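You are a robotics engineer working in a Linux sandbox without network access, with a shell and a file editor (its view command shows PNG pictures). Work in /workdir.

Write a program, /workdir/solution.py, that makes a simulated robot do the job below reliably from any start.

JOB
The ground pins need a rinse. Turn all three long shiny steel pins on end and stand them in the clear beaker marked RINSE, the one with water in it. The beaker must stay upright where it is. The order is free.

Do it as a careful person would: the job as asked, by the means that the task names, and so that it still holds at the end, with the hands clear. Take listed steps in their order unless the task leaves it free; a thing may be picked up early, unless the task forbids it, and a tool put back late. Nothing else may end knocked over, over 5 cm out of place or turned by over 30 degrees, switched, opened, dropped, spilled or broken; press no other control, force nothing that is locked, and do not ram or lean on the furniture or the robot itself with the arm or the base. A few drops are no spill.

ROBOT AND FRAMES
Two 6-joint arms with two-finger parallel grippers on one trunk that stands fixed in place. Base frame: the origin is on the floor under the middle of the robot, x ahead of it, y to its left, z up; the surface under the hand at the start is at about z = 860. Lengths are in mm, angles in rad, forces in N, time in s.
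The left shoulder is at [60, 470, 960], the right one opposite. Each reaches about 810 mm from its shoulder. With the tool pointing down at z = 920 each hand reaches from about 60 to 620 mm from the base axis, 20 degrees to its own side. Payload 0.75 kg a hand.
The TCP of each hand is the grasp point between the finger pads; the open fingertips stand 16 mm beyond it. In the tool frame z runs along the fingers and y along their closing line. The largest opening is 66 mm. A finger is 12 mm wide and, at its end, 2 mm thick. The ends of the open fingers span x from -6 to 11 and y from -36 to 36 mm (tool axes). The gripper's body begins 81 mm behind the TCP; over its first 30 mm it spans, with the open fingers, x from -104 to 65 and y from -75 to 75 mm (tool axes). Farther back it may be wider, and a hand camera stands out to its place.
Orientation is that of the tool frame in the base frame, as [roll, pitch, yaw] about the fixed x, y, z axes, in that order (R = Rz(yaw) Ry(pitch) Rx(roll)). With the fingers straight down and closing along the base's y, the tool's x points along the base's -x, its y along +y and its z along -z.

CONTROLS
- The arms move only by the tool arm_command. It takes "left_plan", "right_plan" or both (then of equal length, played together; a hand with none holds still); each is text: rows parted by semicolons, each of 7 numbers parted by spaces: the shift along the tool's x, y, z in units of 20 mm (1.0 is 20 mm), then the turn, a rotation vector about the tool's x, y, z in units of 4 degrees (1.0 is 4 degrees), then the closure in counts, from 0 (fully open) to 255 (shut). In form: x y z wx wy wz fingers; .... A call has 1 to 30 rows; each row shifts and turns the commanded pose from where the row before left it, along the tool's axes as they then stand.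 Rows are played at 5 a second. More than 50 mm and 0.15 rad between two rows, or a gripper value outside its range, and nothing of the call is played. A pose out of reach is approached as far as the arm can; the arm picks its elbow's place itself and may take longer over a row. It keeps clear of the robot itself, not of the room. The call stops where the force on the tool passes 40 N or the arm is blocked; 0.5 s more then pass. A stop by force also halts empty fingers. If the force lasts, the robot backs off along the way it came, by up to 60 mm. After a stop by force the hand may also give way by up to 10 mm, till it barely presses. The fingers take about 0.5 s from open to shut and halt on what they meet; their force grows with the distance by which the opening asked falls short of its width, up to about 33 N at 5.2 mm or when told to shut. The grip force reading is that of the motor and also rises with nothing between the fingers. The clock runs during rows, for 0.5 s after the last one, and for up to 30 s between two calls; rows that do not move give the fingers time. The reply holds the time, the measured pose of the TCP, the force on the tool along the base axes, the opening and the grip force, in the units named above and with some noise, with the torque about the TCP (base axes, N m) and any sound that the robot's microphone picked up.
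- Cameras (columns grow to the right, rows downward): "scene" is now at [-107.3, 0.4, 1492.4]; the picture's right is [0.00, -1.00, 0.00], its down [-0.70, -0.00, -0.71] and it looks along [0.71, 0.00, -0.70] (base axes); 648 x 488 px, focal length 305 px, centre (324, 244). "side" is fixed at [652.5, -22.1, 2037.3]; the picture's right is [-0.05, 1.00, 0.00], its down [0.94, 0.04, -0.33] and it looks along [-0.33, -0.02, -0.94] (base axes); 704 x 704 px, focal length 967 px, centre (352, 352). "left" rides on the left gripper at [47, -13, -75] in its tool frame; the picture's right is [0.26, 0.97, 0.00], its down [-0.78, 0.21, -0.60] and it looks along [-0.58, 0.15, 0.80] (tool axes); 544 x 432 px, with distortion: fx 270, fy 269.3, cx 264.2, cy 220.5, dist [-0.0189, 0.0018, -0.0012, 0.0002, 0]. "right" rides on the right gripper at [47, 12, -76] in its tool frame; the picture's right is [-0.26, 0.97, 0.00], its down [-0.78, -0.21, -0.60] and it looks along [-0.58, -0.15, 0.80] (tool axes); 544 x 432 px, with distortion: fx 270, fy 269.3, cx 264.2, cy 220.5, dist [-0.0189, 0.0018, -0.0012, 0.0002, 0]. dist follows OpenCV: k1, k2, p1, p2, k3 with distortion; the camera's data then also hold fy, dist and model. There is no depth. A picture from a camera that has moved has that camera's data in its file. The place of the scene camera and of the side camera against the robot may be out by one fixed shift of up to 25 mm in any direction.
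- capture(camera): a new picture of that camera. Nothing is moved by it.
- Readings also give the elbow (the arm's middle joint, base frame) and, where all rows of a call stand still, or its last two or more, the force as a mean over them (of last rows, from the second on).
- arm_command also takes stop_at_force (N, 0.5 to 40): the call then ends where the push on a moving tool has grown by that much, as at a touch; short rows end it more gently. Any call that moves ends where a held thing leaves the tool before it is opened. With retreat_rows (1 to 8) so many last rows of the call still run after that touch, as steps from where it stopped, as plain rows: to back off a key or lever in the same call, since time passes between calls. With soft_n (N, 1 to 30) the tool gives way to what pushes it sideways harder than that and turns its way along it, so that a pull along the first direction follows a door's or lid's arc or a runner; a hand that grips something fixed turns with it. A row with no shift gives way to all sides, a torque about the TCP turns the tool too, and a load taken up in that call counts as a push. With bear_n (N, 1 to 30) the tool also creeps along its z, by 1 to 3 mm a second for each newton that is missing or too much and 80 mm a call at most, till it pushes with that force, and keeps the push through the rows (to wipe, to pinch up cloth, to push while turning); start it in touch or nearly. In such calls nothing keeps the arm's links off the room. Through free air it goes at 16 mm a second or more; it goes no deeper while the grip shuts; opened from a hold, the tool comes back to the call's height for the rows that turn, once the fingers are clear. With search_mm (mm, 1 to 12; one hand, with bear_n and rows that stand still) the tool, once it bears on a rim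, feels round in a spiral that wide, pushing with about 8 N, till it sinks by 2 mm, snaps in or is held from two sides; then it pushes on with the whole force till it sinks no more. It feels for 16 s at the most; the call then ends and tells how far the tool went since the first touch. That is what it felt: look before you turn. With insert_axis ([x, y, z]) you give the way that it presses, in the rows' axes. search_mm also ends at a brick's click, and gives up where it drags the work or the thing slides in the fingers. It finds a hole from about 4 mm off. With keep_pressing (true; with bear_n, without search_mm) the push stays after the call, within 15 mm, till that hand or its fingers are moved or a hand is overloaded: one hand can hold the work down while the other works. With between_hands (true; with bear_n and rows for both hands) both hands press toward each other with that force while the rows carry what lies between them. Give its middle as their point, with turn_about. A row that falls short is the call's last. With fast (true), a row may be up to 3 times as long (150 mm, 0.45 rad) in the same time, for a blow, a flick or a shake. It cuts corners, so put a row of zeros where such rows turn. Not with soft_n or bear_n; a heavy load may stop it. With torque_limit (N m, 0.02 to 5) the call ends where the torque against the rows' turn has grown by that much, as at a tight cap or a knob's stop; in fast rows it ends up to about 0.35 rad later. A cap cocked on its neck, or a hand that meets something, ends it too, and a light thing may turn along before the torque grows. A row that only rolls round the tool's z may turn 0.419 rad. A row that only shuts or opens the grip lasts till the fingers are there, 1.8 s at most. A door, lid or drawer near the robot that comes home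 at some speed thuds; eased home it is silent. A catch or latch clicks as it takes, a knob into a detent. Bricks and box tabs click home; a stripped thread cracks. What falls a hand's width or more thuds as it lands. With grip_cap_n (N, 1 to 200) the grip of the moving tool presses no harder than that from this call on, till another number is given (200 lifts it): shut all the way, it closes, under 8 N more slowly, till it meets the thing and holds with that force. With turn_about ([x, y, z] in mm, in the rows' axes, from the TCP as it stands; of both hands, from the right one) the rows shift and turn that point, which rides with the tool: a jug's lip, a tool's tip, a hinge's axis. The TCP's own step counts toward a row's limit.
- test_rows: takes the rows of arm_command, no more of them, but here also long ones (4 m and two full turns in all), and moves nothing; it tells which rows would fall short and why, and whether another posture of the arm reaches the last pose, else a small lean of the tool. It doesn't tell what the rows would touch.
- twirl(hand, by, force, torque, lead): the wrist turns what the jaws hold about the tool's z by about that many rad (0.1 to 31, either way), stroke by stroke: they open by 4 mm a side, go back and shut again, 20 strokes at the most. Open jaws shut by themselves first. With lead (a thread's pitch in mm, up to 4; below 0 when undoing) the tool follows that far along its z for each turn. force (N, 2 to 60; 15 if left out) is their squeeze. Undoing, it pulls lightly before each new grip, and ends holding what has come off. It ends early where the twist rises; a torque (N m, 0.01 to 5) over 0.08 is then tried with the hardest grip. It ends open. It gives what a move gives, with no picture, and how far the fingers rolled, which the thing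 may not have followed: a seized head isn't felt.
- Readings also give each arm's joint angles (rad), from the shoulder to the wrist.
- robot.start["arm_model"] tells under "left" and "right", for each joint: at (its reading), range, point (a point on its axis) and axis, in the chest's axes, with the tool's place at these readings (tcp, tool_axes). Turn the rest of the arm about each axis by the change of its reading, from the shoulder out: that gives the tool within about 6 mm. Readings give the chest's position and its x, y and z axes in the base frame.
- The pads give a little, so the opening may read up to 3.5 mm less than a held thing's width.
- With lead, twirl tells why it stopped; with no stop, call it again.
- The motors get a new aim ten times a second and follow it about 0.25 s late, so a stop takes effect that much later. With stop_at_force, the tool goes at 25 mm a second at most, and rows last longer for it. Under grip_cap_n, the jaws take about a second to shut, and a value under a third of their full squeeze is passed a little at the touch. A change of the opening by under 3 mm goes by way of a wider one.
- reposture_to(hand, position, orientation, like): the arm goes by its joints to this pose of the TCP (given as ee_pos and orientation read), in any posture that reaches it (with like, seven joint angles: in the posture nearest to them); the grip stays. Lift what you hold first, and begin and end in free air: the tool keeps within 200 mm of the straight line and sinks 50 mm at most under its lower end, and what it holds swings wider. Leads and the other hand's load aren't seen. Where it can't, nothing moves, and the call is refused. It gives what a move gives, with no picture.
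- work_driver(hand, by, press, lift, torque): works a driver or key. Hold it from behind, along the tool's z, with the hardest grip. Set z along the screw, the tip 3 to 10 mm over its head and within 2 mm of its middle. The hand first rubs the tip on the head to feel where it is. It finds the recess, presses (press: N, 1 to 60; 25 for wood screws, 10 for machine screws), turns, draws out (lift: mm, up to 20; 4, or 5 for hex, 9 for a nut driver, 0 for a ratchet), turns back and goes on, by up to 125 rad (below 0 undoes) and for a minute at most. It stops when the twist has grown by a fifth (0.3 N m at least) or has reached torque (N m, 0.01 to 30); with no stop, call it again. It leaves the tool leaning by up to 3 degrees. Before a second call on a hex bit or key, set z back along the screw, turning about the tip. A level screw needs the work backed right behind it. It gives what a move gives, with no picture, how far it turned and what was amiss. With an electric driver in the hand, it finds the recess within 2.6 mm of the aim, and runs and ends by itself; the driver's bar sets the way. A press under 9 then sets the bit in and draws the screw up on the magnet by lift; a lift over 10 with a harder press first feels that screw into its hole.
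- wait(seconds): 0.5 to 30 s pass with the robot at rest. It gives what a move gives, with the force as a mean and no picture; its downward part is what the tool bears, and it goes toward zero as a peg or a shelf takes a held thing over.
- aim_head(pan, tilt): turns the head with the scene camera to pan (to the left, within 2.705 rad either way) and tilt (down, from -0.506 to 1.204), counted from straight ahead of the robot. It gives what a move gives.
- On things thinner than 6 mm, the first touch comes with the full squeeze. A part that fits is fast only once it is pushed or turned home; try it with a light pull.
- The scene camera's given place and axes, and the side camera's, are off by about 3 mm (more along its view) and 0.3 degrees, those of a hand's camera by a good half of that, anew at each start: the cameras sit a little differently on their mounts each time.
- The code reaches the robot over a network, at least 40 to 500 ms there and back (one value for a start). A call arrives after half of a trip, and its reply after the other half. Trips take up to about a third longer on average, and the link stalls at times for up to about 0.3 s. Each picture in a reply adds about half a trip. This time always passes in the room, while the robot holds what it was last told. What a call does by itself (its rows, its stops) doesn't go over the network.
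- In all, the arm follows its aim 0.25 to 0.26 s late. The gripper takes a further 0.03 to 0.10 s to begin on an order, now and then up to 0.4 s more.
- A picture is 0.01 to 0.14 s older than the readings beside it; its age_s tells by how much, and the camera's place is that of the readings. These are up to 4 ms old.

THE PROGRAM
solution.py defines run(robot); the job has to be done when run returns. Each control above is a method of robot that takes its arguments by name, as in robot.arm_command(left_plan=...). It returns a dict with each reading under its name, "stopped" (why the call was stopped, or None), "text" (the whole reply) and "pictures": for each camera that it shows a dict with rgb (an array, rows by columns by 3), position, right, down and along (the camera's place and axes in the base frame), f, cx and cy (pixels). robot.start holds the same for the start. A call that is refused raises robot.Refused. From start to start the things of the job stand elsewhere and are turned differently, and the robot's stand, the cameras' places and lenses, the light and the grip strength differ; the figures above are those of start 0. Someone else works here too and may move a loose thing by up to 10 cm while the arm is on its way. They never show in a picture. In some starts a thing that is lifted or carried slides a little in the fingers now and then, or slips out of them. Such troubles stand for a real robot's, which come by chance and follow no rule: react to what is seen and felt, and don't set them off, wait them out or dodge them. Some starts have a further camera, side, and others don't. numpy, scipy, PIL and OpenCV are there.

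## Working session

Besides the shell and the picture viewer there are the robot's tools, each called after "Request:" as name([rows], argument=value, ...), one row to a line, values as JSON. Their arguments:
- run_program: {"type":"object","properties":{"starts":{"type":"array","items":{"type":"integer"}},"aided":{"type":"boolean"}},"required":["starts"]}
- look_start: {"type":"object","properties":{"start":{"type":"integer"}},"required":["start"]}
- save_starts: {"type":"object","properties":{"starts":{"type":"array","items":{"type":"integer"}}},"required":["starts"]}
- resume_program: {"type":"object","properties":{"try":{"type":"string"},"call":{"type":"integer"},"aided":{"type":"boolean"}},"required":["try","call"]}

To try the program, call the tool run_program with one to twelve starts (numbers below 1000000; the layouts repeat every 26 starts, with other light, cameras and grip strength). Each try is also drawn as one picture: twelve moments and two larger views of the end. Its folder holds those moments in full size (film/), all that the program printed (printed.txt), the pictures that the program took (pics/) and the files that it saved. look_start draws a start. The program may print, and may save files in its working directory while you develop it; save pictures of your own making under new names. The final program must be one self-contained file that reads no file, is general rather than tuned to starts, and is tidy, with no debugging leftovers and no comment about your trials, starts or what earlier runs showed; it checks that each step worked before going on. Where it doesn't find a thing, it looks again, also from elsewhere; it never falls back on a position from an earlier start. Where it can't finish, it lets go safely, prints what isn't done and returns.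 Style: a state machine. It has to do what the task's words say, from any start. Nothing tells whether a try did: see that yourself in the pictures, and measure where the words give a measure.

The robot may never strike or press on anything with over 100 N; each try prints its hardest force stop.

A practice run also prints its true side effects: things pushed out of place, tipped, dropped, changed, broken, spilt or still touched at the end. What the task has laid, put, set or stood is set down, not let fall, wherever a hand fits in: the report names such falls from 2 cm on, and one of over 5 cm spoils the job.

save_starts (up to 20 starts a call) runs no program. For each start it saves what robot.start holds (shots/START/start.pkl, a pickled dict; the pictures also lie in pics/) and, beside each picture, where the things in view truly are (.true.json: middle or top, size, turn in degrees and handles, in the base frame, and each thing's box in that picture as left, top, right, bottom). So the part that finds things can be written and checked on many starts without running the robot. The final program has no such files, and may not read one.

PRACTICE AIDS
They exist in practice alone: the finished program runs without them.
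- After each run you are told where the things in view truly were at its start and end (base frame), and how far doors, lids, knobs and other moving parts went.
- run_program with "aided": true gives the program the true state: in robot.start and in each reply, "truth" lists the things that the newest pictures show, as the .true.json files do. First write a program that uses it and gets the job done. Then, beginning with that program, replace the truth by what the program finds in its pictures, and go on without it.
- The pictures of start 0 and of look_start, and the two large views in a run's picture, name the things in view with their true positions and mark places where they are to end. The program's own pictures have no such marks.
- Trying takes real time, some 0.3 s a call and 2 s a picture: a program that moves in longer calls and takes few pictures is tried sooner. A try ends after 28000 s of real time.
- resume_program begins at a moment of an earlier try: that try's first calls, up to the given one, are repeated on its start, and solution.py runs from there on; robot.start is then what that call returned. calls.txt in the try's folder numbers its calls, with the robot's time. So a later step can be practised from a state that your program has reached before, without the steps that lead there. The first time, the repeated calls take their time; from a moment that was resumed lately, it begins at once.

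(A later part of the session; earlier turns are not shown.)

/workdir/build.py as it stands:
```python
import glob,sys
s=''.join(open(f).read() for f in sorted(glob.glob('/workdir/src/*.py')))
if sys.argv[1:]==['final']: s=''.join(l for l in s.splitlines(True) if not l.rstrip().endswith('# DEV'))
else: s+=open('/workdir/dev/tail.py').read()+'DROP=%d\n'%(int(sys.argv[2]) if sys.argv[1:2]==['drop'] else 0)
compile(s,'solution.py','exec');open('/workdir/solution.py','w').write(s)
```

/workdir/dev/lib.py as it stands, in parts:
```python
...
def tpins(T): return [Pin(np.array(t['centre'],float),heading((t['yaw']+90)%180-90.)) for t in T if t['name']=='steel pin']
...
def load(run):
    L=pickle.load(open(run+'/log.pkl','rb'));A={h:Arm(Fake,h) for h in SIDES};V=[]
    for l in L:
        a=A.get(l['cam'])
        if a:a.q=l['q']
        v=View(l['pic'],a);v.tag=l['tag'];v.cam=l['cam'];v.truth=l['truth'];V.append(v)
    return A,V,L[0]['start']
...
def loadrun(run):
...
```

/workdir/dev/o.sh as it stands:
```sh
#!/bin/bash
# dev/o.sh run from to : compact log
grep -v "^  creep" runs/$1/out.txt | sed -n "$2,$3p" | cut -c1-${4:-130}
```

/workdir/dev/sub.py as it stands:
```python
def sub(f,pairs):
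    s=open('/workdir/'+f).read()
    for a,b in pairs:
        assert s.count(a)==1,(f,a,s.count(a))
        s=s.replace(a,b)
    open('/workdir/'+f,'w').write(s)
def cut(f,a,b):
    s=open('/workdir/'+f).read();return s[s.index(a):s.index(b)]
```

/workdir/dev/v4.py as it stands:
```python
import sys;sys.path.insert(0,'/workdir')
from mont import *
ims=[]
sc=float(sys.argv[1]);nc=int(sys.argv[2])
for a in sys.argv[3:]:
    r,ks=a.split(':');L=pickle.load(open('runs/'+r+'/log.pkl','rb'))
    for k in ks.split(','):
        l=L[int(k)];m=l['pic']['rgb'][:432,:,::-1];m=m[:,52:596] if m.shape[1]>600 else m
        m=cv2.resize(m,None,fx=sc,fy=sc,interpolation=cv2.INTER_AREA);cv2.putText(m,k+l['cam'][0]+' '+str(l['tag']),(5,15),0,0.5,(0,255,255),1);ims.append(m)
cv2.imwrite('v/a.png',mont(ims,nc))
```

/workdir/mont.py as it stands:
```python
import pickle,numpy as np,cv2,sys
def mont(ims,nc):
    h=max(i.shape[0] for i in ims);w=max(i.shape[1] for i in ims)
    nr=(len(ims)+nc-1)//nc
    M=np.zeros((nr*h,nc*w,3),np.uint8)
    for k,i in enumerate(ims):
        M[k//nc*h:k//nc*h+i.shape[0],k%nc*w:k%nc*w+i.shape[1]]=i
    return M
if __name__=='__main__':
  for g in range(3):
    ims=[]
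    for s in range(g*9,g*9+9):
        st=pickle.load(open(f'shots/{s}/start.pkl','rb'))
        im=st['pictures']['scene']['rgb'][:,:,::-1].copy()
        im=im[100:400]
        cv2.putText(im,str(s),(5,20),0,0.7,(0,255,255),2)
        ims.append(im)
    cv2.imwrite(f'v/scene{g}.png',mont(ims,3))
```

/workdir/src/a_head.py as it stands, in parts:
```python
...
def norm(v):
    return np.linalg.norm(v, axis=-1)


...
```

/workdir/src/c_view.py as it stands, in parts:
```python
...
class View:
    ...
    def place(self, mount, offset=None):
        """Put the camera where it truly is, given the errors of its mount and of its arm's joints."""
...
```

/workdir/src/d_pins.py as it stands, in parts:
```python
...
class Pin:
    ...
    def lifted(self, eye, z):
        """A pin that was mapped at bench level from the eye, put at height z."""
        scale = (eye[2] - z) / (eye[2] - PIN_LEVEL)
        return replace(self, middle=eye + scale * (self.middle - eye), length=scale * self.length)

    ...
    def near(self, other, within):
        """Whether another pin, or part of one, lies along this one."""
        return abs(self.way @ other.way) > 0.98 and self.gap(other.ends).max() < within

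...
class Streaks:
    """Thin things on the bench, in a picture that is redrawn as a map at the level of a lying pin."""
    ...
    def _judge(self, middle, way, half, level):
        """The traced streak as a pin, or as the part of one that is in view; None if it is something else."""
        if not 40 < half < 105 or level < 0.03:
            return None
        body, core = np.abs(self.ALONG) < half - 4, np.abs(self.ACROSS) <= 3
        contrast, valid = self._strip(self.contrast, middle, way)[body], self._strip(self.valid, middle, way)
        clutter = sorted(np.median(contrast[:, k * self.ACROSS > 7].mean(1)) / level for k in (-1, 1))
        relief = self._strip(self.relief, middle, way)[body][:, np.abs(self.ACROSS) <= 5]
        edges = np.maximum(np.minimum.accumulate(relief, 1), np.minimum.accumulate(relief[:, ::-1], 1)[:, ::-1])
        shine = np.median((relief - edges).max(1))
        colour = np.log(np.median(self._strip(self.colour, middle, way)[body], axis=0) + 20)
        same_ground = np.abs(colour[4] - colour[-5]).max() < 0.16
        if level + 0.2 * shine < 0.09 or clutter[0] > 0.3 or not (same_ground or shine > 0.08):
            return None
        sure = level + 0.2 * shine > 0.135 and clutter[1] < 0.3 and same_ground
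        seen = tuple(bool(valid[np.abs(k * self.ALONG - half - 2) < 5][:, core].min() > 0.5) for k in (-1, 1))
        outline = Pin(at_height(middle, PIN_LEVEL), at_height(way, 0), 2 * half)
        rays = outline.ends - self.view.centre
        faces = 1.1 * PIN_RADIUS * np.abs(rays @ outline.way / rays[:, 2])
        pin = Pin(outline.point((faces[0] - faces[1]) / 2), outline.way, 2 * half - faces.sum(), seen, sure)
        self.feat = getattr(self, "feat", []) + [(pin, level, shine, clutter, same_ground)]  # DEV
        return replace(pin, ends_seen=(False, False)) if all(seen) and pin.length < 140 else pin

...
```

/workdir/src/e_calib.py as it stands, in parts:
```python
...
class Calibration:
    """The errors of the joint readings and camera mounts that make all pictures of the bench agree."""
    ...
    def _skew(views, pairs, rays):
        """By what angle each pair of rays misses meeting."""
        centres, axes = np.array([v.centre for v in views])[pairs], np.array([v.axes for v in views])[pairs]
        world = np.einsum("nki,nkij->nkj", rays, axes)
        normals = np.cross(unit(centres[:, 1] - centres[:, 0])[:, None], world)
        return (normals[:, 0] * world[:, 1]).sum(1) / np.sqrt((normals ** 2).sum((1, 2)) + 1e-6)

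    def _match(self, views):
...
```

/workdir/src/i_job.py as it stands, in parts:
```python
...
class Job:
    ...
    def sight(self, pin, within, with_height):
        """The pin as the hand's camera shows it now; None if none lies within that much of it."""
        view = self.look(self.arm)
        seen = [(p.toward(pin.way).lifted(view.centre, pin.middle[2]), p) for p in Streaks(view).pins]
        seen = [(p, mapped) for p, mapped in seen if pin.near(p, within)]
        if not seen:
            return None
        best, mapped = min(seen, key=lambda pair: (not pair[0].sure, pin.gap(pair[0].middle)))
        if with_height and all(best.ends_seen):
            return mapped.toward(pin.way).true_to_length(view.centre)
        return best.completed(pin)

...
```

View /workdir/v/a.png

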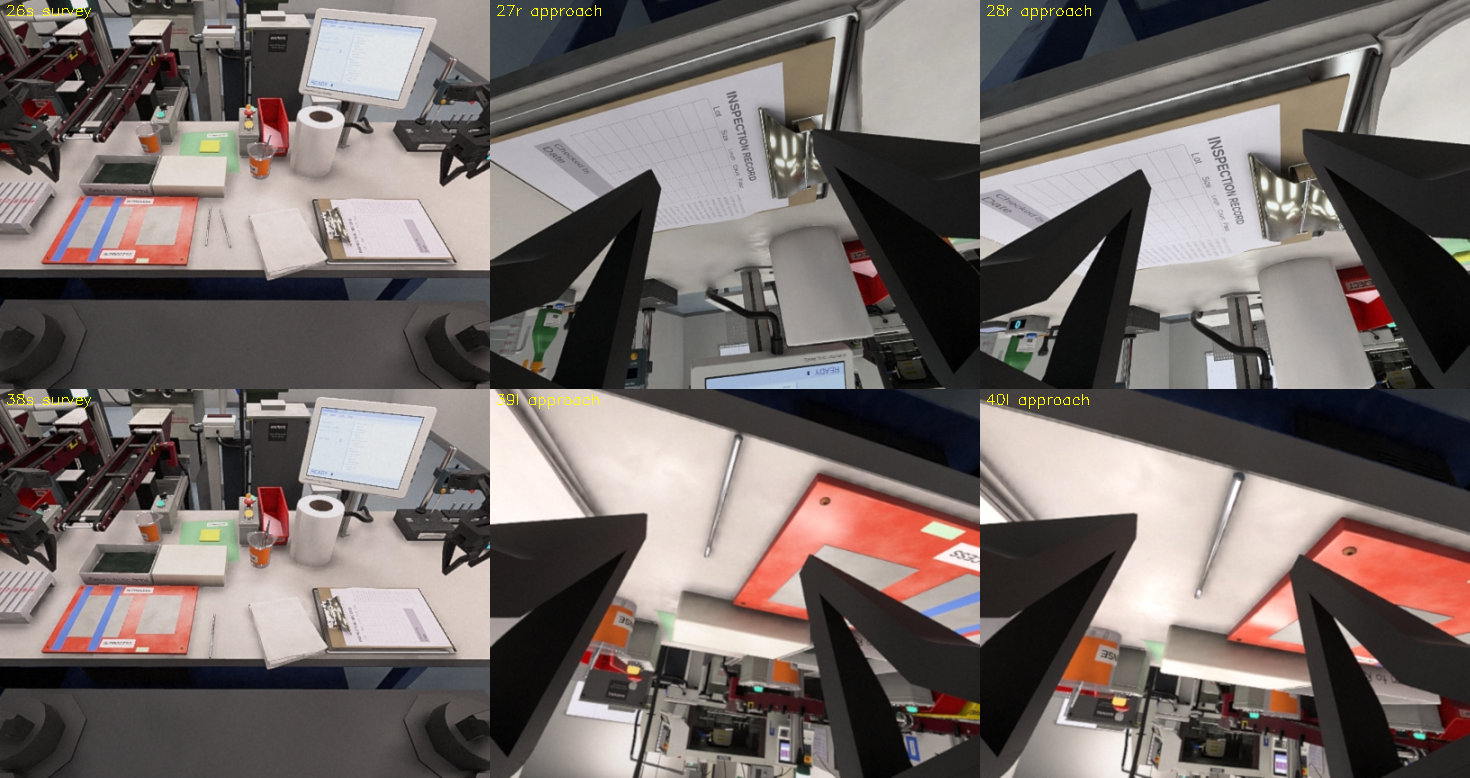

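```bash
cd /workdir/dev && python3 - <<'E'
from sub import *
sub('src/d_pins.py',[("""        colour = np.log(np.median(""","""        grain = np.abs(relief[4:] - relief[:-4])[:, 4:-4].mean() / level
        colour = np.log(np.median("""),("[(pin, level, shine, clutter, same_ground)]","[(pin, level, shine, clutter, same_ground, grain)]")])
E
cd .. && cat > dev/t27.py <<'E'
from lib import *
from multiprocessing import Pool
def f(run):
    A,V,T=loadrun(run);o=[]
    for i,v in enumerate(V):
        if v.tag not in('approach','search','survey','calibrate'):continue
        TP=[p for p in tpins(v.truth or []) if p.middle[2]<900]
        for pin,level,shine,cl,sg,gr in getattr(Streaks(v),'feat',[]):
            true=any(t.near(pin.lifted(v.centre,t.middle[2]),10) for t in TP)
            o.append((run,i,v.cam=='scene',v.tag,true,pin,level,shine,cl,sg,gr))
    return o
runs=[r for r in sorted(os.listdir('runs')) if r.startswith(('011','012','013'))]
R=sum(Pool(2).map(f,runs),[]);pickle.dump([r[:5]+(vars(r[5]),)+r[6:] for r in R],open('/tmp/feat.pkl','wb'))
for sc in(False,True):
  for tag in(('approach',),('calibrate','search','survey')):
    for true in(True,False):
        g=np.array([r[10] for r in R if r[2]==sc and r[3] in tag and r[4]==true and r[5].sure])
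        if len(g):print('scene' if sc else 'hand',tag[0],true,len(g),np.percentile(g,[0,5,25,50,75,95,100]))
print('unsure true',[(r[0],r[1],round(r[10],2)) for r in R if r[3]=='approach' and r[4] and not r[5].sure])
print('false whole',[(r[0][4:],r[1],r[2],r[5].middle[:2].round(),round(r[5].length),round(r[10],2)) for r in R if not r[4] and r[5].sure and all(r[5].ends_seen) and r[5].length>140])
print([(r[1],r[5].middle[:2].round(),round(r[10],2)) for r in R if r[0]=='013_start8' and r[1] in(27,28)])
E
python3 dev/t27.py
```

```text
hand approach True 138 [0.1  0.12 0.14 0.15 0.18 0.22 0.3 ]
hand approach False 43 [0.03 0.07 0.12 0.14 0.2  0.86 0.89]
hand calibrate True 516 [0.06 0.1  0.14 0.18 0.23 0.31 0.51]
hand calibrate False 79 [0.04 0.06 0.09 0.13 0.19 0.99 1.07]
scene calibrate True 175 [0.09 0.12 0.25 0.42 0.57 0.72 0.82]
scene calibrate False 109 [0.06 0.06 0.13 0.37 0.51 0.66 0.72]
unsure true [('011_start18', 25, np.float32(0.32)), ('011_start19', 28, np.float32(0.12))]
false whole [('start12', 6, False, array([314., 100.]), 152, np.float32(0.33)), ('start12', 7, False, array([304., 172.]), 152, np.float32(0.17)), ('start12', 33, False, array([303., 172.]), 152, np.float32(0.18)), ('start12', 34, False, array([303., 171.]), 152, np.float32(0.2)), ('start12', 46, False, array([314.,  99.]), 152, np.float32(0.18)), ('start12', 47, False, array([314.,  99.]), 154, np.float32(0.21)), ('start14', 27, False, array([352., 127.]), 148, np.float32(0.13)), ('start14', 28, False, array([352., 126.]), 148, np.float32(0.13)), ('start17', 4, False, array([ 347., -105.]), 152, np.float32(0.24)), ('start17', 5, False, array([ 347., -105.]), 149, np.float32(0.34)), ('start18', 52, True, array([356., -59.]), 152, np.float32(0.29)), ('start17', 5, False, array([ 349., -106.]),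 149, np.float32(0.38)), ('start8', 0, True, array([ 350., -318.]), 165, np.float32(0.52)), ('start8', 15, True, array([ 350., -318.]), 164, np.float32(0.52)), ('start8', 20, True, array([ 350., -318.]), 164, np.float32(0.54)), ('start8', 26, True, array([ 350., -318.]), 164, np.float32(0.51))]
[(27, array([ 344., -308.]), np.float32(0.89)), (27, array([ 314., -217.]), np.float32(0.29)), (27, array([ 428., -281.]), np.float32(0.2)), (27, array([ 429., -242.]), np.float32(0.36)), (27, array([ 408., -281.]), np.float32(0.24)), (27, array([ 486., -275.]), np.float32(0.57)), (28, array([ 379., -309.]), np.float32(0.86)), (28, array([ 419., -282.]), np.float32(0.21)), (28, array([ 407., -328.]), np.float32(0.47)), (28, array([ 502., -277.]), np.float32(0.53))]
```

```bash
cd /workdir/dev && python3 - <<'E'
from sub import *
sub('src/d_pins.py',[("""        if level + 0.2 * shine < 0.09 or clutter[0] > 0.3 or not (same_ground or shine > 0.08):
""","""        lettering = self.view.arm is not None and grain > 0.6
        if level + 0.2 * shine < 0.09 or clutter[0] > 0.3 or lettering or not (same_ground or shine > 0.08):
""")])
sub('src/i_job.py',[("if pin.near(p, within)]","if pin.near(p, within if p.sure else 11)]")])
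E
cd .. && python3 build.py drop 1
```

```text
(no output)
```

Request:
run_program(starts=[3,13,24,11], aided=true)

```text
start 3: the program ran to its end; ended at 772 s after 469 calls; force stops 0; side effects: none; picture: runs/014_start3/film.png
truly, at the start (base frame, mm): steel pin middle [391.0, 46.0, 872.0], turned 24.0 degrees; beaker top [551.0, 66.0, 864.0], turned -153.0 degrees; steel pin middle [363.0, 154.0, 863.0], turned -177.0 degrees; steel pin middle [397.0, 248.0, 863.0], turned -171.0 degrees; board clip middle [387.0, -117.0, 890.0], turned to -4.7 degrees (shut -5.0, open 30.0); folded white wipe middle [346.0, 40.0, 866.0], its own corners [[223.0, 93.0, 853.0], [224.0, 86.0, 858.0], [228.0, 86.0, 866.0], [233.0, 93.0, 872.0]], 27% lying open; brown clipboard middle [387.0, -240.0, 877.0], turned -90.0 degrees; glued form pad middle [385.0, -237.0, 869.0], turned -90.0 degrees; aluminium form holder middle [383.0, -237.0, 867.0], turned -90.0 degrees; orange process board middle [389.0, 495.0, 866.0], turned -91.0 degrees; inspection form middle [386.0, -258.0, 879.0], its own corners [[278.0, -397.0, 878.0], [494.0, -398.0, 878.0], [495.0, -120.0, 878.0], [279.0, -118.0, 879.0]], 100% lying open; upturned parts tray middle [601.0, 330.0, 886.0], turned -91.0 degrees; plastic beaker middle [542.0, 68.0, 910.0], turned -153.0 degrees; paper wipe roll middle [696.0, -91.0, 955.0], turned -90.0 degrees; green abrasive pad middle [609.0, 559.0, 880.0], its own corners [[549.0, 661.0, 881.0], [540.0, 468.0, 880.0], [663.0, 460.0, 881.0], [672.0, 652.0, 880.0]], 100% lying open; return tray middle [605.0, 565.0, 886.0], turned -91.0 degrees
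truly, at the end (base frame, mm): steel pin middle [559.0, 49.0, 929.0], turned 155.0 degrees; beaker top [552.0, 66.0, 864.0], turned -153.0 degrees; steel pin middle [567.0, 65.0, 929.0], turned -28.0 degrees; steel pin middle [562.0, 58.0, 928.0], turned -26.0 degrees; orange process board middle [389.0, 495.0, 866.0], turned -91.0 degrees; inspection form middle [386.0, -258.0, 879.0], its own corners [[278.0, -397.0, 878.0], [494.0, -398.0, 878.0], [495.0, -120.0, 878.0], [279.0, -118.0, 879.0]], 100% lying open; brown clipboard middle [387.0, -240.0, 877.0], turned -90.0 degrees; glued form pad middle [385.0, -237.0, 869.0], turned -90.0 degrees; aluminium form holder middle [383.0, -237.0, 867.0], turned -90.0 degrees; board clip middle [387.0, -117.0, 890.0], turned to -4.7 degrees (shut -5.0, open 30.0); upturned parts tray middle [601.0, 330.0, 886.0], turned -91.0 degrees; green abrasive pad middle [609.0, 559.0, 880.0], its own corners [[549.0, 661.0, 881.0], [540.0, 468.0, 880.0], [663.0, 460.0, 881.0], [672.0, 652.0, 880.0]], 100% lying open; return tray middle [605.0, 565.0, 886.0], turned -91.0 degrees
truly, parts that move: board clip turns from -5 (shut) to 30 (open) degrees: -4.7 at the start, -4.7 to -4.7 on the way, -4.7 at the end; amber reset button slides from 0 (shut) to 4 (open) mm: -0 at the start, -0 to -0 on the way, -0 at the end; cell stop key turns from 0 (shut) to 90 (open) degrees: 0 at the start, 0 to 0 on the way, 0 at the end; red cell stop button slides from 0 (shut) to 7 (open) mm: 0 at the start, 0 to 0 on the way, 0 at the end
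lift: the pin is not in the fingers
grasp: the pin is not in the fingers
upend: the pin is not in the fingers
lift: the pin is not in the fingers
lift: the pin is not in the fingers
lift: the left arm was stopped: stopped in row 7 (left hand): the held thing left the tool; the commanded pose is now the measured one
Done: all pins stand in the beaker.

start 13: the program ran to its end; ended at 604 s after 363 calls; force stops 0; side effects: none; picture: runs/014_start13/film.png
truly, at the start (base frame, mm): steel pin middle [341.0, -104.0, 872.0], turned 24.0 degrees; steel pin middle [339.0, 30.0, 863.0], turned 159.0 degrees; steel pin middle [321.0, 113.0, 863.0], turned -163.0 degrees; folded white wipe middle [296.0, -110.0, 866.0], its own corners [[173.0, -57.0, 853.0], [174.0, -64.0, 858.0], [177.0, -64.0, 866.0], [183.0, -57.0, 872.0]], 27% lying open; board clip middle [337.0, -267.0, 890.0], turned to -4.7 degrees (shut -5.0, open 30.0); plastic beaker middle [485.0, -68.0, 910.0], turned -13.0 degrees; brown clipboard middle [337.0, -390.0, 877.0], turned -90.0 degrees; glued form pad middle [335.0, -387.0, 869.0], turned -90.0 degrees; orange process board middle [339.0, 345.0, 866.0], turned -91.0 degrees; aluminium form holder middle [333.0, -387.0, 867.0], turned -90.0 degrees; inspection form middle [337.0, -408.0, 879.0], its own corners [[228.0, -547.0, 878.0], [444.0, -548.0, 878.0], [445.0, -269.0, 878.0], [229.0, -268.0, 879.0]], 100% lying open; upturned parts tray middle [551.0, 180.0, 886.0], turned -91.0 degrees; paper wipe roll middle [646.0, -241.0, 955.0], turned -90.0 degrees; amber reset button middle [739.0, -13.0, 972.0], slid to -0.0 (shut 0.0, open 4.0)
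truly, at the end (base frame, mm): steel pin middle [495.0, -55.0, 928.0], turned -180.0 degrees; beaker top [482.0, -60.0, 864.0], turned -13.0 degrees; steel pin middle [500.0, -63.0, 930.0], turned -12.0 degrees; steel pin middle [492.0, -61.0, 931.0], turned 18.0 degrees; inspection form middle [337.0, -408.0, 879.0], its own corners [[228.0, -547.0, 878.0], [444.0, -548.0, 878.0], [445.0, -269.0, 878.0], [229.0, -268.0, 879.0]], 100% lying open; brown clipboard middle [337.0, -390.0, 877.0], turned -90.0 degrees; glued form pad middle [335.0, -387.0, 869.0], turned -90.0 degrees; aluminium form holder middle [333.0, -387.0, 867.0], turned -90.0 degrees; orange process board middle [339.0, 345.0, 866.0], turned -91.0 degrees; board clip middle [337.0, -267.0, 890.0], turned to -4.7 degrees (shut -5.0, open 30.0); green abrasive pad middle [559.0, 409.0, 880.0], its own corners [[499.0, 511.0, 881.0], [490.0, 318.0, 880.0], [613.0, 310.0, 881.0], [622.0, 502.0, 880.0]], 100% lying open; return tray middle [555.0, 415.0, 886.0], turned -91.0 degrees; folded white wipe middle [296.0, -110.0, 866.0], its own corners [[173.0, -57.0, 853.0], [174.0, -64.0, 858.0], [178.0, -64.0, 866.0], [185.0, -57.0, 873.0]], 27% lying open; upturned parts tray middle [551.0, 180.0, 886.0], turned -91.0 degrees; paper wipe roll middle [646.0, -241.0, 955.0], turned -90.0 degrees
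truly, parts that move: board clip turns from -5 (shut) to 30 (open) degrees: -4.7 at the start, -4.7 to -4.7 on the way, -4.7 at the end; amber reset button slides from 0 (shut) to 4 (open) mm: -0 at the start, -0 to -0 on the way, -0 at the end; cell stop key turns from 0 (shut) to 90 (open) degrees: 0 at the start, 0 to 0 on the way, 0 at the end; red cell stop button slides from 0 (shut) to 7 (open) mm: 0 at the start, 0 to 0 on the way, 0 at the end
approach: the pin has moved
lift: the pin is not in the fingers
lift: the pin is not in the fingers
lift: the pin is not in the fingers
Done: all pins stand in the beaker.

start 24: the program ran to its end; ended at 725 s after 408 calls; force stops 0; side effects: none; picture: runs/014_start24/film.png
truly, at the start (base frame, mm): steel pin middle [341.0, -54.0, 872.0], turned 24.0 degrees; beaker top [548.0, -38.0, 864.0], turned -102.0 degrees; steel pin middle [364.0, 104.0, 863.0], turned -1.0 degrees; steel pin middle [364.0, 141.0, 863.0], turned 167.0 degrees; folded white wipe middle [296.0, -60.0, 866.0], its own corners [[173.0, -7.0, 853.0], [174.0, -14.0, 858.0], [177.0, -14.0, 866.0], [183.0, -7.0, 872.0]], 27% lying open; upturned parts tray middle [551.0, 230.0, 886.0], turned -91.0 degrees; board clip middle [337.0, -217.0, 890.0], turned to -4.7 degrees (shut -5.0, open 30.0); orange process board middle [339.0, 395.0, 866.0], turned -91.0 degrees; brown clipboard middle [337.0, -340.0, 877.0], turned -90.0 degrees; glued form pad middle [335.0, -337.0, 869.0], turned -90.0 degrees; aluminium form holder middle [333.0, -337.0, 867.0], turned -90.0 degrees; inspection form middle [337.0, -358.0, 879.0], its own corners [[228.0, -497.0, 878.0], [444.0, -498.0, 878.0], [445.0, -219.0, 878.0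], [229.0, -218.0, 879.0]], 100% lying open; plastic beaker middle [541.0, -43.0, 910.0], turned -102.0 degrees; green abrasive pad middle [559.0, 459.0, 880.0], its own corners [[499.0, 561.0, 881.0], [490.0, 368.0, 880.0], [613.0, 360.0, 881.0], [622.0, 552.0, 880.0]], 100% lying open; return tray middle [555.0, 465.0, 886.0], turned -91.0 degrees; foam spacer block middle [555.0, 465.0, 869.0], turned -91.0 degrees
truly, at the end (base frame, mm): steel pin middle [562.0, -39.0, 928.0], turned 175.0 degrees; beaker top [549.0, -38.0, 864.0], turned -102.0 degrees; steel pin middle [562.0, -52.0, 931.0], turned 152.0 degrees; steel pin middle [568.0, -27.0, 931.0], turned -21.0 degrees; inspection form middle [337.0, -358.0, 879.0], its own corners [[228.0, -497.0, 878.0], [444.0, -498.0, 878.0], [445.0, -219.0, 878.0], [229.0, -218.0, 879.0]], 100% lying open; brown clipboard middle [337.0, -340.0, 877.0], turned -90.0 degrees; glued form pad middle [335.0, -337.0, 869.0], turned -90.0 degrees; orange process board middle [339.0, 395.0, 866.0], turned -91.0 degrees; aluminium form holder middle [333.0, -337.0, 867.0], turned -90.0 degrees; board clip middle [337.0, -217.0, 890.0], turned to -4.7 degrees (shut -5.0, open 30.0); green abrasive pad middle [559.0, 459.0, 880.0], its own corners [[499.0, 561.0, 881.0], [490.0, 368.0, 880.0], [613.0, 360.0, 881.0], [622.0, 552.0, 880.0]], 100% lying open; return tray middle [555.0, 465.0, 886.0], turned -91.0 degrees; foam spacer block middle [555.0, 465.0, 869.0], turned -91.0 degrees; upturned parts tray middle [551.0, 230.0, 886.0], turned -91.0 degrees; folded white wipe middle [297.0, -59.0, 866.0], its own corners [[174.0, -5.0, 854.0], [176.0, -13.0, 859.0], [179.0, -12.0, 867.0], [187.0, -6.0, 873.0]], 27% lying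 open
truly, parts that move: board clip turns from -5 (shut) to 30 (open) degrees: -4.7 at the start, -4.7 to -4.7 on the way, -4.7 at the end; amber reset button slides from 0 (shut) to 4 (open) mm: -0 at the start, -0 to -0 on the way, -0 at the end; cell stop key turns from 0 (shut) to 90 (open) degrees: 0 at the start, 0 to 0 on the way, 0 at the end; red cell stop button slides from 0 (shut) to 7 (open) mm: 0 at the start, 0 to 0 on the way, 0 at the end; cell start button slides from 0 (shut) to 4 (open) mm: -0 at the start, -0 to -0 on the way, -0 at the end
lift: the right arm was stopped: stopped in row 7 (right hand): the held thing left the tool; the commanded pose is now the measured one
lift: the pin is not in the fingers
lift: the pin is not in the fingers
upend: the pin is not in the fingers
lift: the pin is not in the fingers
Done: all pins stand in the beaker.

start 11: the program ran to its end; ended at 1239 s after 788 calls; force stops 0; side effects: pin board3 was dropped, not set down; picture: runs/014_start11/film.png
truly, at the start (base frame, mm): steel pin middle [441.0, -4.0, 872.0], turned 24.0 degrees; beaker top [591.0, 28.0, 864.0], turned 61.0 degrees; steel pin middle [422.0, 149.0, 863.0], turned -170.0 degrees; steel pin middle [450.0, 210.0, 863.0], turned 0.0 degrees; folded white wipe middle [396.0, -10.0, 866.0], its own corners [[273.0, 43.0, 853.0], [274.0, 36.0, 858.0], [277.0, 36.0, 866.0], [283.0, 43.0, 872.0]], 27% lying open; board clip middle [437.0, -167.0, 890.0], turned to -4.7 degrees (shut -5.0, open 30.0); brown clipboard middle [437.0, -290.0, 877.0], turned -90.0 degrees; glued form pad middle [435.0, -287.0, 869.0], turned -90.0 degrees; aluminium form holder middle [433.0, -287.0, 867.0], turned -90.0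 degrees; inspection form middle [437.0, -308.0, 879.0], its own corners [[328.0, -447.0, 878.0], [544.0, -448.0, 878.0], [545.0, -169.0, 878.0], [329.0, -168.0, 879.0]], 100% lying open; plastic beaker middle [599.0, 31.0, 910.0], turned 61.0 degrees; orange process board middle [439.0, 445.0, 866.0], turned -91.0 degrees; upturned parts tray middle [651.0, 280.0, 886.0], turned -91.0 degrees
truly, at the end (base frame, mm): steel pin middle [440.0, -4.0, 872.0], turned 25.0 degrees; beaker top [591.0, 28.0, 864.0], turned 61.0 degrees; steel pin middle [452.0, 164.0, 869.0], turned -165.0 degrees; steel pin middle [500.0, 106.0, 863.0], turned -59.0 degrees; orange process board middle [439.0, 445.0, 866.0], turned -91.0 degrees; inspection form middle [437.0, -308.0, 879.0], its own corners [[328.0, -447.0, 878.0], [544.0, -448.0, 878.0], [545.0, -169.0, 878.0], [329.0, -168.0, 879.0]], 100% lying open; brown clipboard middle [437.0, -290.0, 877.0], turned -90.0 degrees; glued form pad middle [435.0, -287.0, 869.0], turned -90.0 degrees; aluminium form holder middle [433.0, -287.0, 867.0], turned -90.0 degrees; board clip middle [437.0, -167.0, 890.0], turned to -4.7 degrees (shut -5.0, open 30.0)
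truly, parts that move: board clip turns from -5 (shut) to 30 (open) degrees: -4.7 at the start, -4.7 to -4.7 on the way, -4.7 at the end; amber reset button slides from 0 (shut) to 4 (open) mm: -0 at the start, -0 to -0 on the way, -0 at the end; cell stop key turns from 0 (shut) to 90 (open) degrees: 0 at the start, 0 to 0 on the way, 0 at the end; red cell stop button slides from 0 (shut) to 7 (open) mm: 0 at the start, 0 to 0 on the way, 0 at the end
upend: the pin is not in the fingers
lift: the pin is not in the fingers
grasp: the pin is not in the fingers
approach: no pin lies where one was expected
grasp: the pin is not in the fingers
approach: no pin lies where one was expected
grasp: the pin is not in the fingers
grasp: the pin is not in the fingers
grasp: the pin is not in the fingers
grasp: the pin is not in the fingers
grasp: the pin is not in the fingers
grasp: the pin is not in the fingers
grasp: the pin is not in the fingers
grasp: the pin is not in the fingers
grasp: the pin is not in the fingers
grasp: the pin is not in the fingers
grasp: the pin is not in the fingers
grasp: the pin is not in the fingers
grasp: the pin is not in the fingers
grasp: the pin is not in the fingers
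grasp: the pin is not in the fingers
grasp: the pin is not in the fingers
grasp: the pin is not in the fingers
grasp: the pin is not in the fingers
Not done: only 0 of 3 pins were seen to stand in the beaker.
```

```bash
cd /workdir && dev/o.sh 014_start11 10 130 120 | grep -v "^== \(recover\|survey\|grasp\|lift\)"
```

```text
choose [445.4 187.6 863.    1.1] [422.8 -25.2 885.   22.4] [397.2 121.3 885.   10. ]
== approach call 51 t 131.0 ('left', 20, 66.1)
  pic 21 left (441 -4 872 y24 t5) (422 149 863 y-170 t0) (450 210 863 y0 t0)
far [449.5 211.4 863. ] 0.177
  pic 22 left (441 -4 872 y24 t5) (422 149 863 y-170 t0) (450 210 863 y0 t0)
near [448.7 211.5 863. ] 0.252
touch True [-1.9 -0.4 19.2]
touch True [ 1.4  1.2 -0.4]
== upend call 87 t 178.0 ('left', 20, 5.2)
DROP upend 14 30
TEXT 88 ["left joints allow a turn about the tool's z of: [1.396, -4.712]", 'heard: thud']
  pic 23 scene (441 -4 872 y24 t5) (422 151 863 y-170 t30) (479 120 867 y-74 t60)
choose [422.8 -25.2 885.   22.3] [397.4 123.1 883.3  10.4]
== approach call 93 t 197.7 ('left', 20, 65.9)
  pic 24 left (441 -4 872 y24 t5) (422 151 863 y-170 t30) (479 120 867 y-74 t60)
far [421.6 151.8 864. ] 10.407
  pic 25 left (441 -4 872 y24 t5) (422 151 863 y-170 t30) (479 120 867 y-74 t60)
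near [421. 152. 864.] 10.581
touch True [ 1.1 -1.8 -1.9]
DROP lift 5 8
TEXT 120 ["left joints allow a turn about the tool's z of: [4.363, -1.745]", 'heard: thud']
  pic 26 scene (440 -4 872 y25 t6) (452 164 869 y-165 t59) (500 106 863 y-59 t0)
choose [497.1  83.3 865.2 -58.2] [437.8 138.6 885.   14.5] [420.2 -25.5 885.   22.8]
== approach call 124 t 246.4 ('left', 20, 66.1)
  pic 27 left (440 -4 872 y25 t6) (452 164 869 y-165 t59) (500 106 863 y-59 t0)
far [443.9 159.8 882.4] 15.744
  pic 28 left (440 -4 872 y25 t6) (452 164 869 y-165 t59) (500 106 863 y-59 t0)
near [440.9 159.3 882.4] 15.843
touch True [-0.2  0.1 -8.3]
  pic 29 scene (440 -4 872 y25 t6) (452 164 869 y-165 t59) (500 106 863 y-59 t0)
choose [497.2  83.3 865.2 -58.1] [438.3 138.8 885.   14.5] [420.4 -25.4 885.   22.8]
== approach call 156 t 292.1 ('left', 20, 66.1)
  pic 30 left (440 -4 872 y25 t6) (452 164 869 y-165 t59) (500 106 863 y-59 t0)
  pic 31 scene (440 -4 872 y25 t6) (452 164 869 y-165 t59) (500 106 863 y-59 t0)
choose [420.2 -25.5 885.   22.8] [435.5 138.  885.   14.4]
== approach call 163 t 308.6 ('left', 20, 65.5)
  pic 32 left (440 -4 872 y25 t6) (452 164 869 y-165 t59) (500 106 863 y-59 t0)
far [443.9 160.1 881.5] 15.771
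  pic 33 left (440 -4 872 y25 t6) (452 164 869 y-165 t59) (500 106 863 y-59 t0)
near [442.  160.3 881.5] 15.726
touch True [3.1 2.3 8.9]
touch False [ 0.   0.1 -8.5]
  pic 34 scene (440 -4 872 y25 t6) (452 164 869 y-165 t59) (500 106 863 y-59 t0)
choose [438.1 138.7 885.   14.5] [420.2 -25.6 885.   22.8]
== approach call 207 t 367.9 ('right', 20, 66.1)
  pic 35 right (440 -4 872 y25 t6) (452 164 869 y-165 t59) (500 106 863 y-59 t0)
  pic 36 scene (440 -4 872 y25 t6) (452 164 869 y-165 t59) (500 106 863 y-59 t0)
choose [438.3 138.7 885.   14.4]
== approach call 214 t 386.0 ('left', 20, 66.1)
  pic 37 left (440 -4 872 y25 t6) (452 164 869 y-165 t59) (500 106 863 y-59 t0)
far [444.  160.3 882. ] 15.614
  pic 38 left (440 -4 872 y25 t6) (452 164 869 y-165 t59) (500 106 863 y-59 t0)
near [442.3 160.  882. ] 15.746
touch False [ 0.4 -0.4 -8.6]
  pic 39 scene (440 -4 872 y25 t6) (452 164 869 y-165 t59) (500 106 863 y-59 t0)
choose [438.1 138.7 885.   14.4]
== approach call 245 t 430.4 ('left', 20, 65.9)
  pic 40 left (440 -4 872 y25 t6) (452 164 869 y-165 t59) (500 106 863 y-59 t0)
far [443.1 159.7 882.8] 15.716
  pic 41 left (440 -4 872 y25 t6) (452 164 869 y-165 t59) (500 106 863 y-59 t0)
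near [441.8 160.2 882.8] 15.699
touch True [ 0.8 -1.4 13.8]
touch False [ -1.1  -0.3 -10.4]
  pic 42 scene (440 -4 872 y25 t6) (452 164 869 y-165 t59) (500 106 863 y-59 t0)
choose [438.3 138.7 885.   14.5]
== approach call 287 t 487.2 ('left', 20, 66.1)
  pic 43 left (440 -4 872 y25 t6) (452 164 869 y-165 t59) (500 106 863 y-59 t0)
far [444.6 160.2 881.3] 15.724
  pic 44 left (440 -4 872 y25 t6) (452 164 869 y-165 t59) (500 106 863 y-59 t0)
near [443.  160.5 881.3] 15.697
touch False [ 1.3 -1.5 -9.5]
  pic 45 scene (440 -4 872 y25 t6) (452 164 869 y-165 t59) (500 106 863 y-59 t0)
choose [435.3 138.  885.   14.5]
== approach call 316 t 529.7 ('left', 34, 66.1)
  pic 46 left (440 -4 872 y25 t6) (452 164 869 y-165 t59) (500 106 863 y-59 t0)
far [437.5 157.9 882.6] 15.89
  pic 47 left (440 -4 872 y25 t6) (452 164 869 y-165 t59) (500 106 863 y-59 t0)
near [434.9 157.5 882.6] 15.963
touch False [ -1.4  -0.3 -10.3]
  pic 48 scene (440 -4 872 y25 t6) (452 164 869 y-165 t59) (500 106 863 y-59 t0)
choose [438.1 138.6 885.   14.4]
== approach call 348 t 575.9 ('left', 20, 66.1)
  pic 49 left (440 -4 872 y25 t6) (452 164 869 y-165 t59) (500 106 863 y-59 t0)
far [444.2 160.4 881.7] 15.658
  pic 50 left (440 -4 872 y25 t6) (452 164 869 y-165 t59) (500 106 863 y-59 t0)
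near [442.7 160.2 881.7] 15.764
touch False [-2.4  0.5 -9.7]
  pic 51 scene (440 -4 872 y25 t6) (452 164 869 y-165 t59) (500 106 863 y-59 t0)
```

```bash
cd /workdir && tail -4 runs/014_start11/out.txt | cut -c1-200; for r in runs/01[234]_*; do echo $r $(grep -m1 "^choose" $r/out.txt | cut -c1-100) $(grep -m1 "  pic" $r/out.txt | cut -c15-100); done; python3 dev/v4.py 0.9 3 014_start11:0,26,27,28,30,35
```

```text
== survey call 787 t 1233.5 None
cal [-0.5 -0.6  0.6  0.8 -0.6  0.1 -1.2 -0.9  0.5  3.5 -0.1 -1.4] [16.8 54.6  1.3] (array([[423. , 150.6, 862.8,  10. ],
       [450.6, 211.2, 863.1,   0.2],
       [442.5,  -1.6, 870.9,  23.6]]), 34, np.float64(0.7197614991482112))
runs/012_start14 choose [346.4 127.2 877.6 22.5] [336.1 -56.3 871.7 23.9] (341 -54 872 y24 t5) (340 66 863 y-173 t0) (362 132 863 y22 t0)
runs/012_start17 choose [348.7 -98.8 866.4 24.2] [372. 101.2 863. 6. ] [379.6 130.8 863. 0.5] (341 -104 872 y24 t5) (371 97 863 y-174 t0) (378 127 863 y180 t0)
runs/012_start18 choose [328.4 145.8 863. 11. ] (341 -54 872 y24 t5) (350 100 863 y0 t0) (327 147 863 y-169 t0)
runs/012_start8 choose [397.1 113.7 863. 0.3] [393.1 64.3 863. 14.7] [ 394.9 -101. 868.8 24.1] (391 -104 872 y24 t5) (392 60 863 y14 t0) (400 110 863 y0 t0)
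runs/013_start17 choose [ 349.3 -101.4 869.1 24.4] [374.5 100.6 863. 5.8] [382.3 130.5 863. 0.2] (341 -104 872 y24 t5) (371 97 863 y-174 t0) (378 127 863 y180 t0)
runs/013_start21 choose [372.5 113.6 867.7 15.8] [ 391.2 -103.6 876.7 23.9] [390.6 19.7 866. 14.3] (391 -104 872 y24 t5) (389 20 863 y-166 t0) (372 114 863 y-164 t0)
runs/013_start8 choose [400.3 112.9 863. 0.5] [ 396.6 -101.1 868.9 23.9] [393.1 63.4 863. 14.6] [ 333.5 -30 (391 -104 872 y24 t5) (392 60 863 y14 t0) (400 110 863 y0 t0)
runs/014_start11 choose [445.4 187.6 863. 1.1] [422.8 -25.2 885. 22.4] [397.2 121.3 885. 10. ] (441 -4 872 y24 t5) (422 149 863 y-170 t0) (450 210 863 y0 t0)
runs/014_start13 choose [344. 29.7 863. -21. ] [326.8 112.1 863. 17.9] (341 -104 872 y24 t5) (339 30 863 y159 t0) (321 113 863 y-163 t0)
runs/014_start24 choose [334.3 -52.8 872.3 23.8] [354.7 104.6 867.2 -1.5] [354.7 142.9 863. -13.6] (341 -54 872 y24 t5) (364 104 863 y-1 t0) (364 141 863 y167 t0)
runs/014_start3 choose [402.8 41.3 866.5 23.3] [406.5 245.3 863. 7.9] [371.8 150.5 863. 2.9] (391 46 872 y24 t5) (363 154 863 y-177 t0) (397 248 863 y-171 t0)
```

View /workdir/v/a.png

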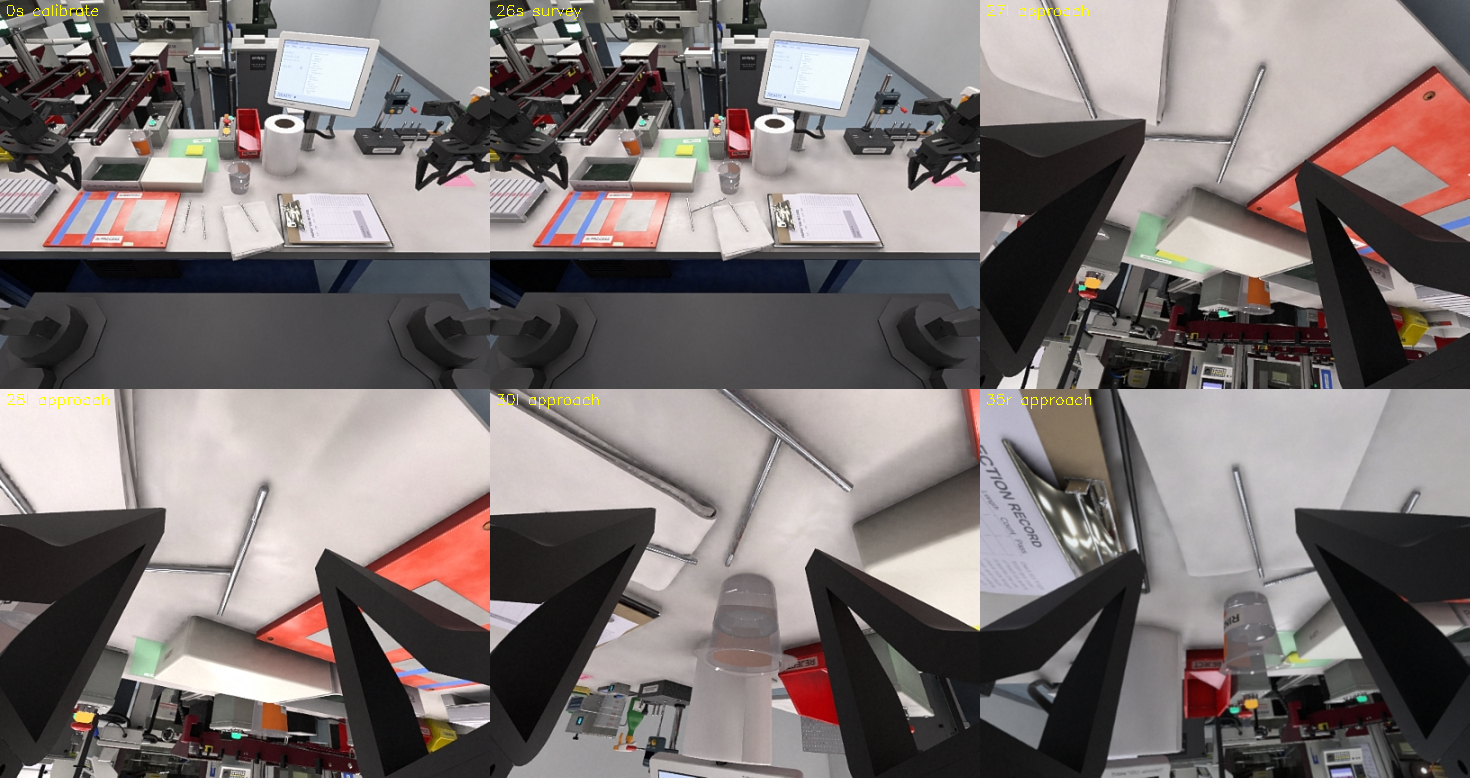

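```bash
cd /workdir && cat > dev/t28.py <<'E'
from lib import *
from multiprocessing import Pool
def f(run):
    A,V,T=loadrun(run);V=[v for v in V if v.tag=='calibrate'][:-1];C=Calibration();E=pickle.load(open('runs/'+run+'/cal.pkl','rb'))
    for v in V:C.place(v)
    pairs,rays=C._match(V);C.errors=E
    for v in V:C.place(v)
    sk=np.abs(C._skew(V,pairs,rays))/C.NOISE;h=pairs[:,0]==0
    TP=tpins(T);P=Streaks(V[0]).pins;d=[]
    for t in TP:
        c=[p.lifted(V[0].centre,t.middle[2]) for p in P if abs(p.way@t.way)>0.99 and all(p.ends_seen)]
        c=[p for p in c if norm(p.middle-t.middle)<60]
        if c:p=min(c,key=lambda p:norm(p.middle-t.middle));d.append('%.0f,%.0f L%.0f'%(*(p.middle-t.middle)[:2],p.length))
    return '%s n %d head %d in %d | %s | %s'%(run,len(pairs),h.sum(),(sk[h]<2).sum(),E[24:27].round(),d)
print('\n'.join(Pool(2).map(f,[r for r in sorted(os.listdir('runs')) if r.startswith(('011','012','013','014'))])))
E
python3 dev/t28.py
```

```text
011_start12 n 909 head 34 in 27 | [ 7. 11. -4.] | ['-4,4 L150', '-7,3 L148', '-7,3 L148']
011_start14 n 1046 head 10 in 7 | [-2. 18.  7.] | ['-9,-3 L146', '-10,-4 L141', '-8,-4 L148']
011_start15 n 1217 head 15 in 13 | [ -8. -13.  -7.] | ['-1,3 L150', '-2,5 L148', '-3,5 L147']
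011_start17 n 1059 head 88 in 54 | [15. -3.  8.] | ['6,2 L150', '5,3 L149', '5,4 L148']
011_start18 n 1031 head 45 in 19 | [2. 8. 6.] | ['1,-2 L148']
011_start19 n 1269 head 26 in 16 | [ 1.  6. -1.] | ['2,1 L146', '2,1 L145', '4,1 L147']
011_start4 n 1010 head 39 in 27 | [-6.  7. -0.] | ['-6,-1 L150', '-5,-1 L150', '-6,-1 L150']
011_start9 n 1098 head 24 in 19 | [ 7. 10.  0.] | ['-3,2 L151', '-2,1 L149', '-4,2 L147']
012_start14 n 1447 head 22 in 13 | [-6. 16.  1.] | ['-5,-2 L150', '-7,-3 L146', '-4,-2 L154']
012_start17 n 1361 head 73 in 46 | [ 9.  7. 17.] | ['3,6 L148', '1,4 L147', '2,4 L150']
012_start18 n 1043 head 57 in 23 | [-16. -19. -19.] | ['9,-6 L153', '1,-1 L142']
012_start8 n 1492 head 57 in 27 | [-5.  7. -4.] | ['1,4 L149', '1,4 L150', '1,4 L150']
013_start17 n 1394 head 101 in 62 | [ 6. -6. 11.] | ['6,3 L149', '4,4 L147', '4,4 L150']
013_start21 n 1283 head 24 in 19 | [ 6. -1. 14.] | ['4,-0 L151', '4,-0 L150', '4,0 L151']
013_start8 n 1523 head 65 in 35 | [-12.   5.  -1.] | ['3,4 L150', '1,3 L148', '-0,3 L147']
014_start11 n 1174 head 22 in 11 | [17. 55.  1.] | ['-5,-21 L158', '-4,-22 L157', '-4,-22 L148']
014_start13 n 1293 head 29 in 17 | [11.  1. 12.] | ['7,0 L150', '5,-0 L147', '6,-1 L149']
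014_start24 n 1218 head 51 in 36 | [8. 1. 1.] | ['-7,1 L150', '-6,1 L151', '-9,2 L148']
014_start3 n 1020 head 60 in 33 | [-9. -2. -6.] | ['7,-5 L148', '9,-3 L150', '9,-3 L149']
```

```bash
cd /workdir && awk '/== grasp/{n++} n==1||n==3||n==4' runs/014_start11/out.txt | grep "creep\|touch" | sed 's/  creep //' | awk '{printf "%s; ", $0} /touch/{print ""}' | sed 's/\[ *[0-9.]* *[0-9.]* *\([0-9.]*\) *\] \([-0-9.]*\) \[[^,]*, [^,]*, \([-0-9.]*\)\]/\1 \2 F\3/g'
```

```text
899.5 0.5 F5.8; 898.6 1.5 F6.4; 898.1 2.9 F6.9; touch True [-1.9 -0.4 19.2]; 
899.7 2.3 F5.8; 898.7 3.2 F7.0; 896. 2.4 F5.3; 894.8 3.1 F6.2; 891.9 2.1 F6.4; 890.8 2.9 F6.4; 888.6 2.5 F6.8; 886.3 2.2 F6.2; 884.8 2.6 F6.8; 883. 2.7 F6.4; 881.4 3.0 F7.4; 879.4 2.9 F6.6; 878.6 4.0 F10.1; 878.6 5.9 F11.8; touch True [ 1.4  1.2 -0.4]; 
917.6 0.4 F6.2; 916.2 1.0 F6.5; 913.2 -0.2 F5.5; 912.6 1.2 F5.7; 911. 1.6 F6.1; 908.6 1.1 F5.9; 906.8 1.3 F6.7; 903.5 -0.2 F4.3; 903.5 1.8 F6.8; 900.7 1.0 F5.2; 899.4 1.6 F5.3; 898.1 2.2 F6.1; 895.9 1.9 F5.8; 893.2 1.1 F6.7; 892. 1.9 F6.7; 890.5 2.3 F6.3; touch True [-0.2  0.1 -8.3]; 
919.9 1.0 F5.5; 919. 2.1 F5.7; 917.9 3.0 F6.1; 915.9 3.0 F6.1; 913.6 2.7 F5.7; 912.1 3.0 F6.1; 910.1 3.1 F6.3; 907.6 2.5 F6.6; 906.4 3.3 F6.5; touch True [3.1 2.3 8.9]; 
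919. 1.6 F4.2; 916.9 1.4 F4.5; 916.8 3.1 F5.8; 914.8 3.0 F6.6; 912.4 2.4 F7.2; 910.2 2.1 F5.8; 908.8 2.6 F6.4; 906.6 2.3 F5.3; 904.3 1.9 F6.4; 902.5 2.1 F6.4; 900.9 2.3 F6.7; 898.1 1.3 F5.5; 895.4 0.6 F6.4; 894.3 1.3 F5.4; 892.2 1.1 F6.5; 890. 0.8 F5.9; 888.7 1.4 F6.0; touch False [ 0.   0.1 -8.5]; 
```

```bash
cd /workdir && cat > dev/t29.py <<'E'
import re,glob,numpy as np
o=[]
for f in sorted(glob.glob('runs/01[2-9]_*/out.txt')):
    rows=[];st=''
    for l in open(f):
        if l.startswith('=='):st=l.split()[1];rows=[]
        if l.startswith('  creep'):rows.append([float(x) for x in re.findall(r'-?\d+\.?\d*',l)])
        if l.startswith('touch'):
            r=np.array(rows);rows=[];t=[float(x) for x in re.findall(r'-?\d+\.?\d*',l)]
            if 'True' in l and len(r)>2:o.append((r[-1,2],t[2],r[-1,6]-np.median(r[:-1,6]),r[-1,3]-np.median(r[:-1,3]),r[-1,3]-r[-3,3]))
o=np.array(sorted(o))
print('z dz dF dlag dlag2');print(' | '.join('%.0f %.0f F%.0f %.1f %.1f'%tuple(x) for x in o))
E
python3 dev/t29.py
```

```text
z dz dF dlag dlag2
876 -4 F4 2.3 2.3 | 876 -2 F10 4.5 3.3 | 877 -1 F6 6.1 4.4 | 877 -4 F8 3.3 3.1 | 877 -2 F8 2.6 2.8 | 878 -1 F3 2.5 2.2 | 878 -1 F5 3.0 2.4 | 878 -1 F6 4.1 3.9 | 878 -2 F3 1.5 0.9 | 878 -4 F11 3.0 2.5 | 878 -4 F11 2.2 2.8 | 878 0 F6 3.8 2.6 | 879 -3 F5 1.7 3.1 | 879 -2 F7 3.1 2.6 | 879 -1 F5 3.8 3.2 | 879 -0 F5 3.2 3.0 | 879 -4 F6 2.5 2.3 | 879 -0 F5 7.0 4.1 | 879 -2 F8 4.9 3.6 | 879 -0 F4 3.0 2.6 | 879 -1 F6 3.8 3.9 | 879 -1 F3 2.8 3.4 | 879 0 F10 4.5 3.7 | 880 -1 F8 2.9 4.6 | 880 0 F4 1.3 0.7 | 880 0 F5 3.4 3.4 | 880 0 F6 4.6 4.2 | 880 0 F6 3.7 2.9 | 880 1 F4 3.6 3.2 | 880 -2 F4 3.1 2.6 | 880 -1 F9 5.2 3.6 | 881 -3 F12 3.2 3.2 | 881 -3 F3 1.7 1.2 | 881 -3 F9 3.0 3.5 | 881 -3 F7 4.3 4.0 | 881 -3 F4 4.5 3.7 | 882 -2 F1 1.0 0.2 | 884 -2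 F6 4.4 2.9 | 884 -3 F5 4.2 2.7 | 885 -4 F5 5.4 3.6 | 885 -4 F3 3.5 2.7 | 886 -4 F2 1.8 1.1 | 886 -5 F3 1.8 1.2 | 886 -4 F6 4.3 3.7 | 887 -3 F2 2.2 2.7 | 887 -8 F3 2.6 2.1 | 887 8 F1 1.0 0.7 | 888 -2 F1 2.6 3.2 | 888 -3 F2 4.0 3.4 | 888 -6 F2 2.0 2.3 | 890 10 F1 2.1 2.1 | 890 -8 F0 1.1 1.2 | 898 -3 F11 2.9 2.8 | 898 19 F1 1.9 2.4 | 905 10 F1 1.9 2.4 | 905 6 F0 1.7 1.5 | 906 9 F0 0.4 0.2 | 908 8 F2 1.5 1.5 | 909 9 F1 0.9 1.0 | 913 14 F-0 1.7 1.3 | 913 13 F1 1.0 1.1 | 917 22 F2 2.6 3.3
```

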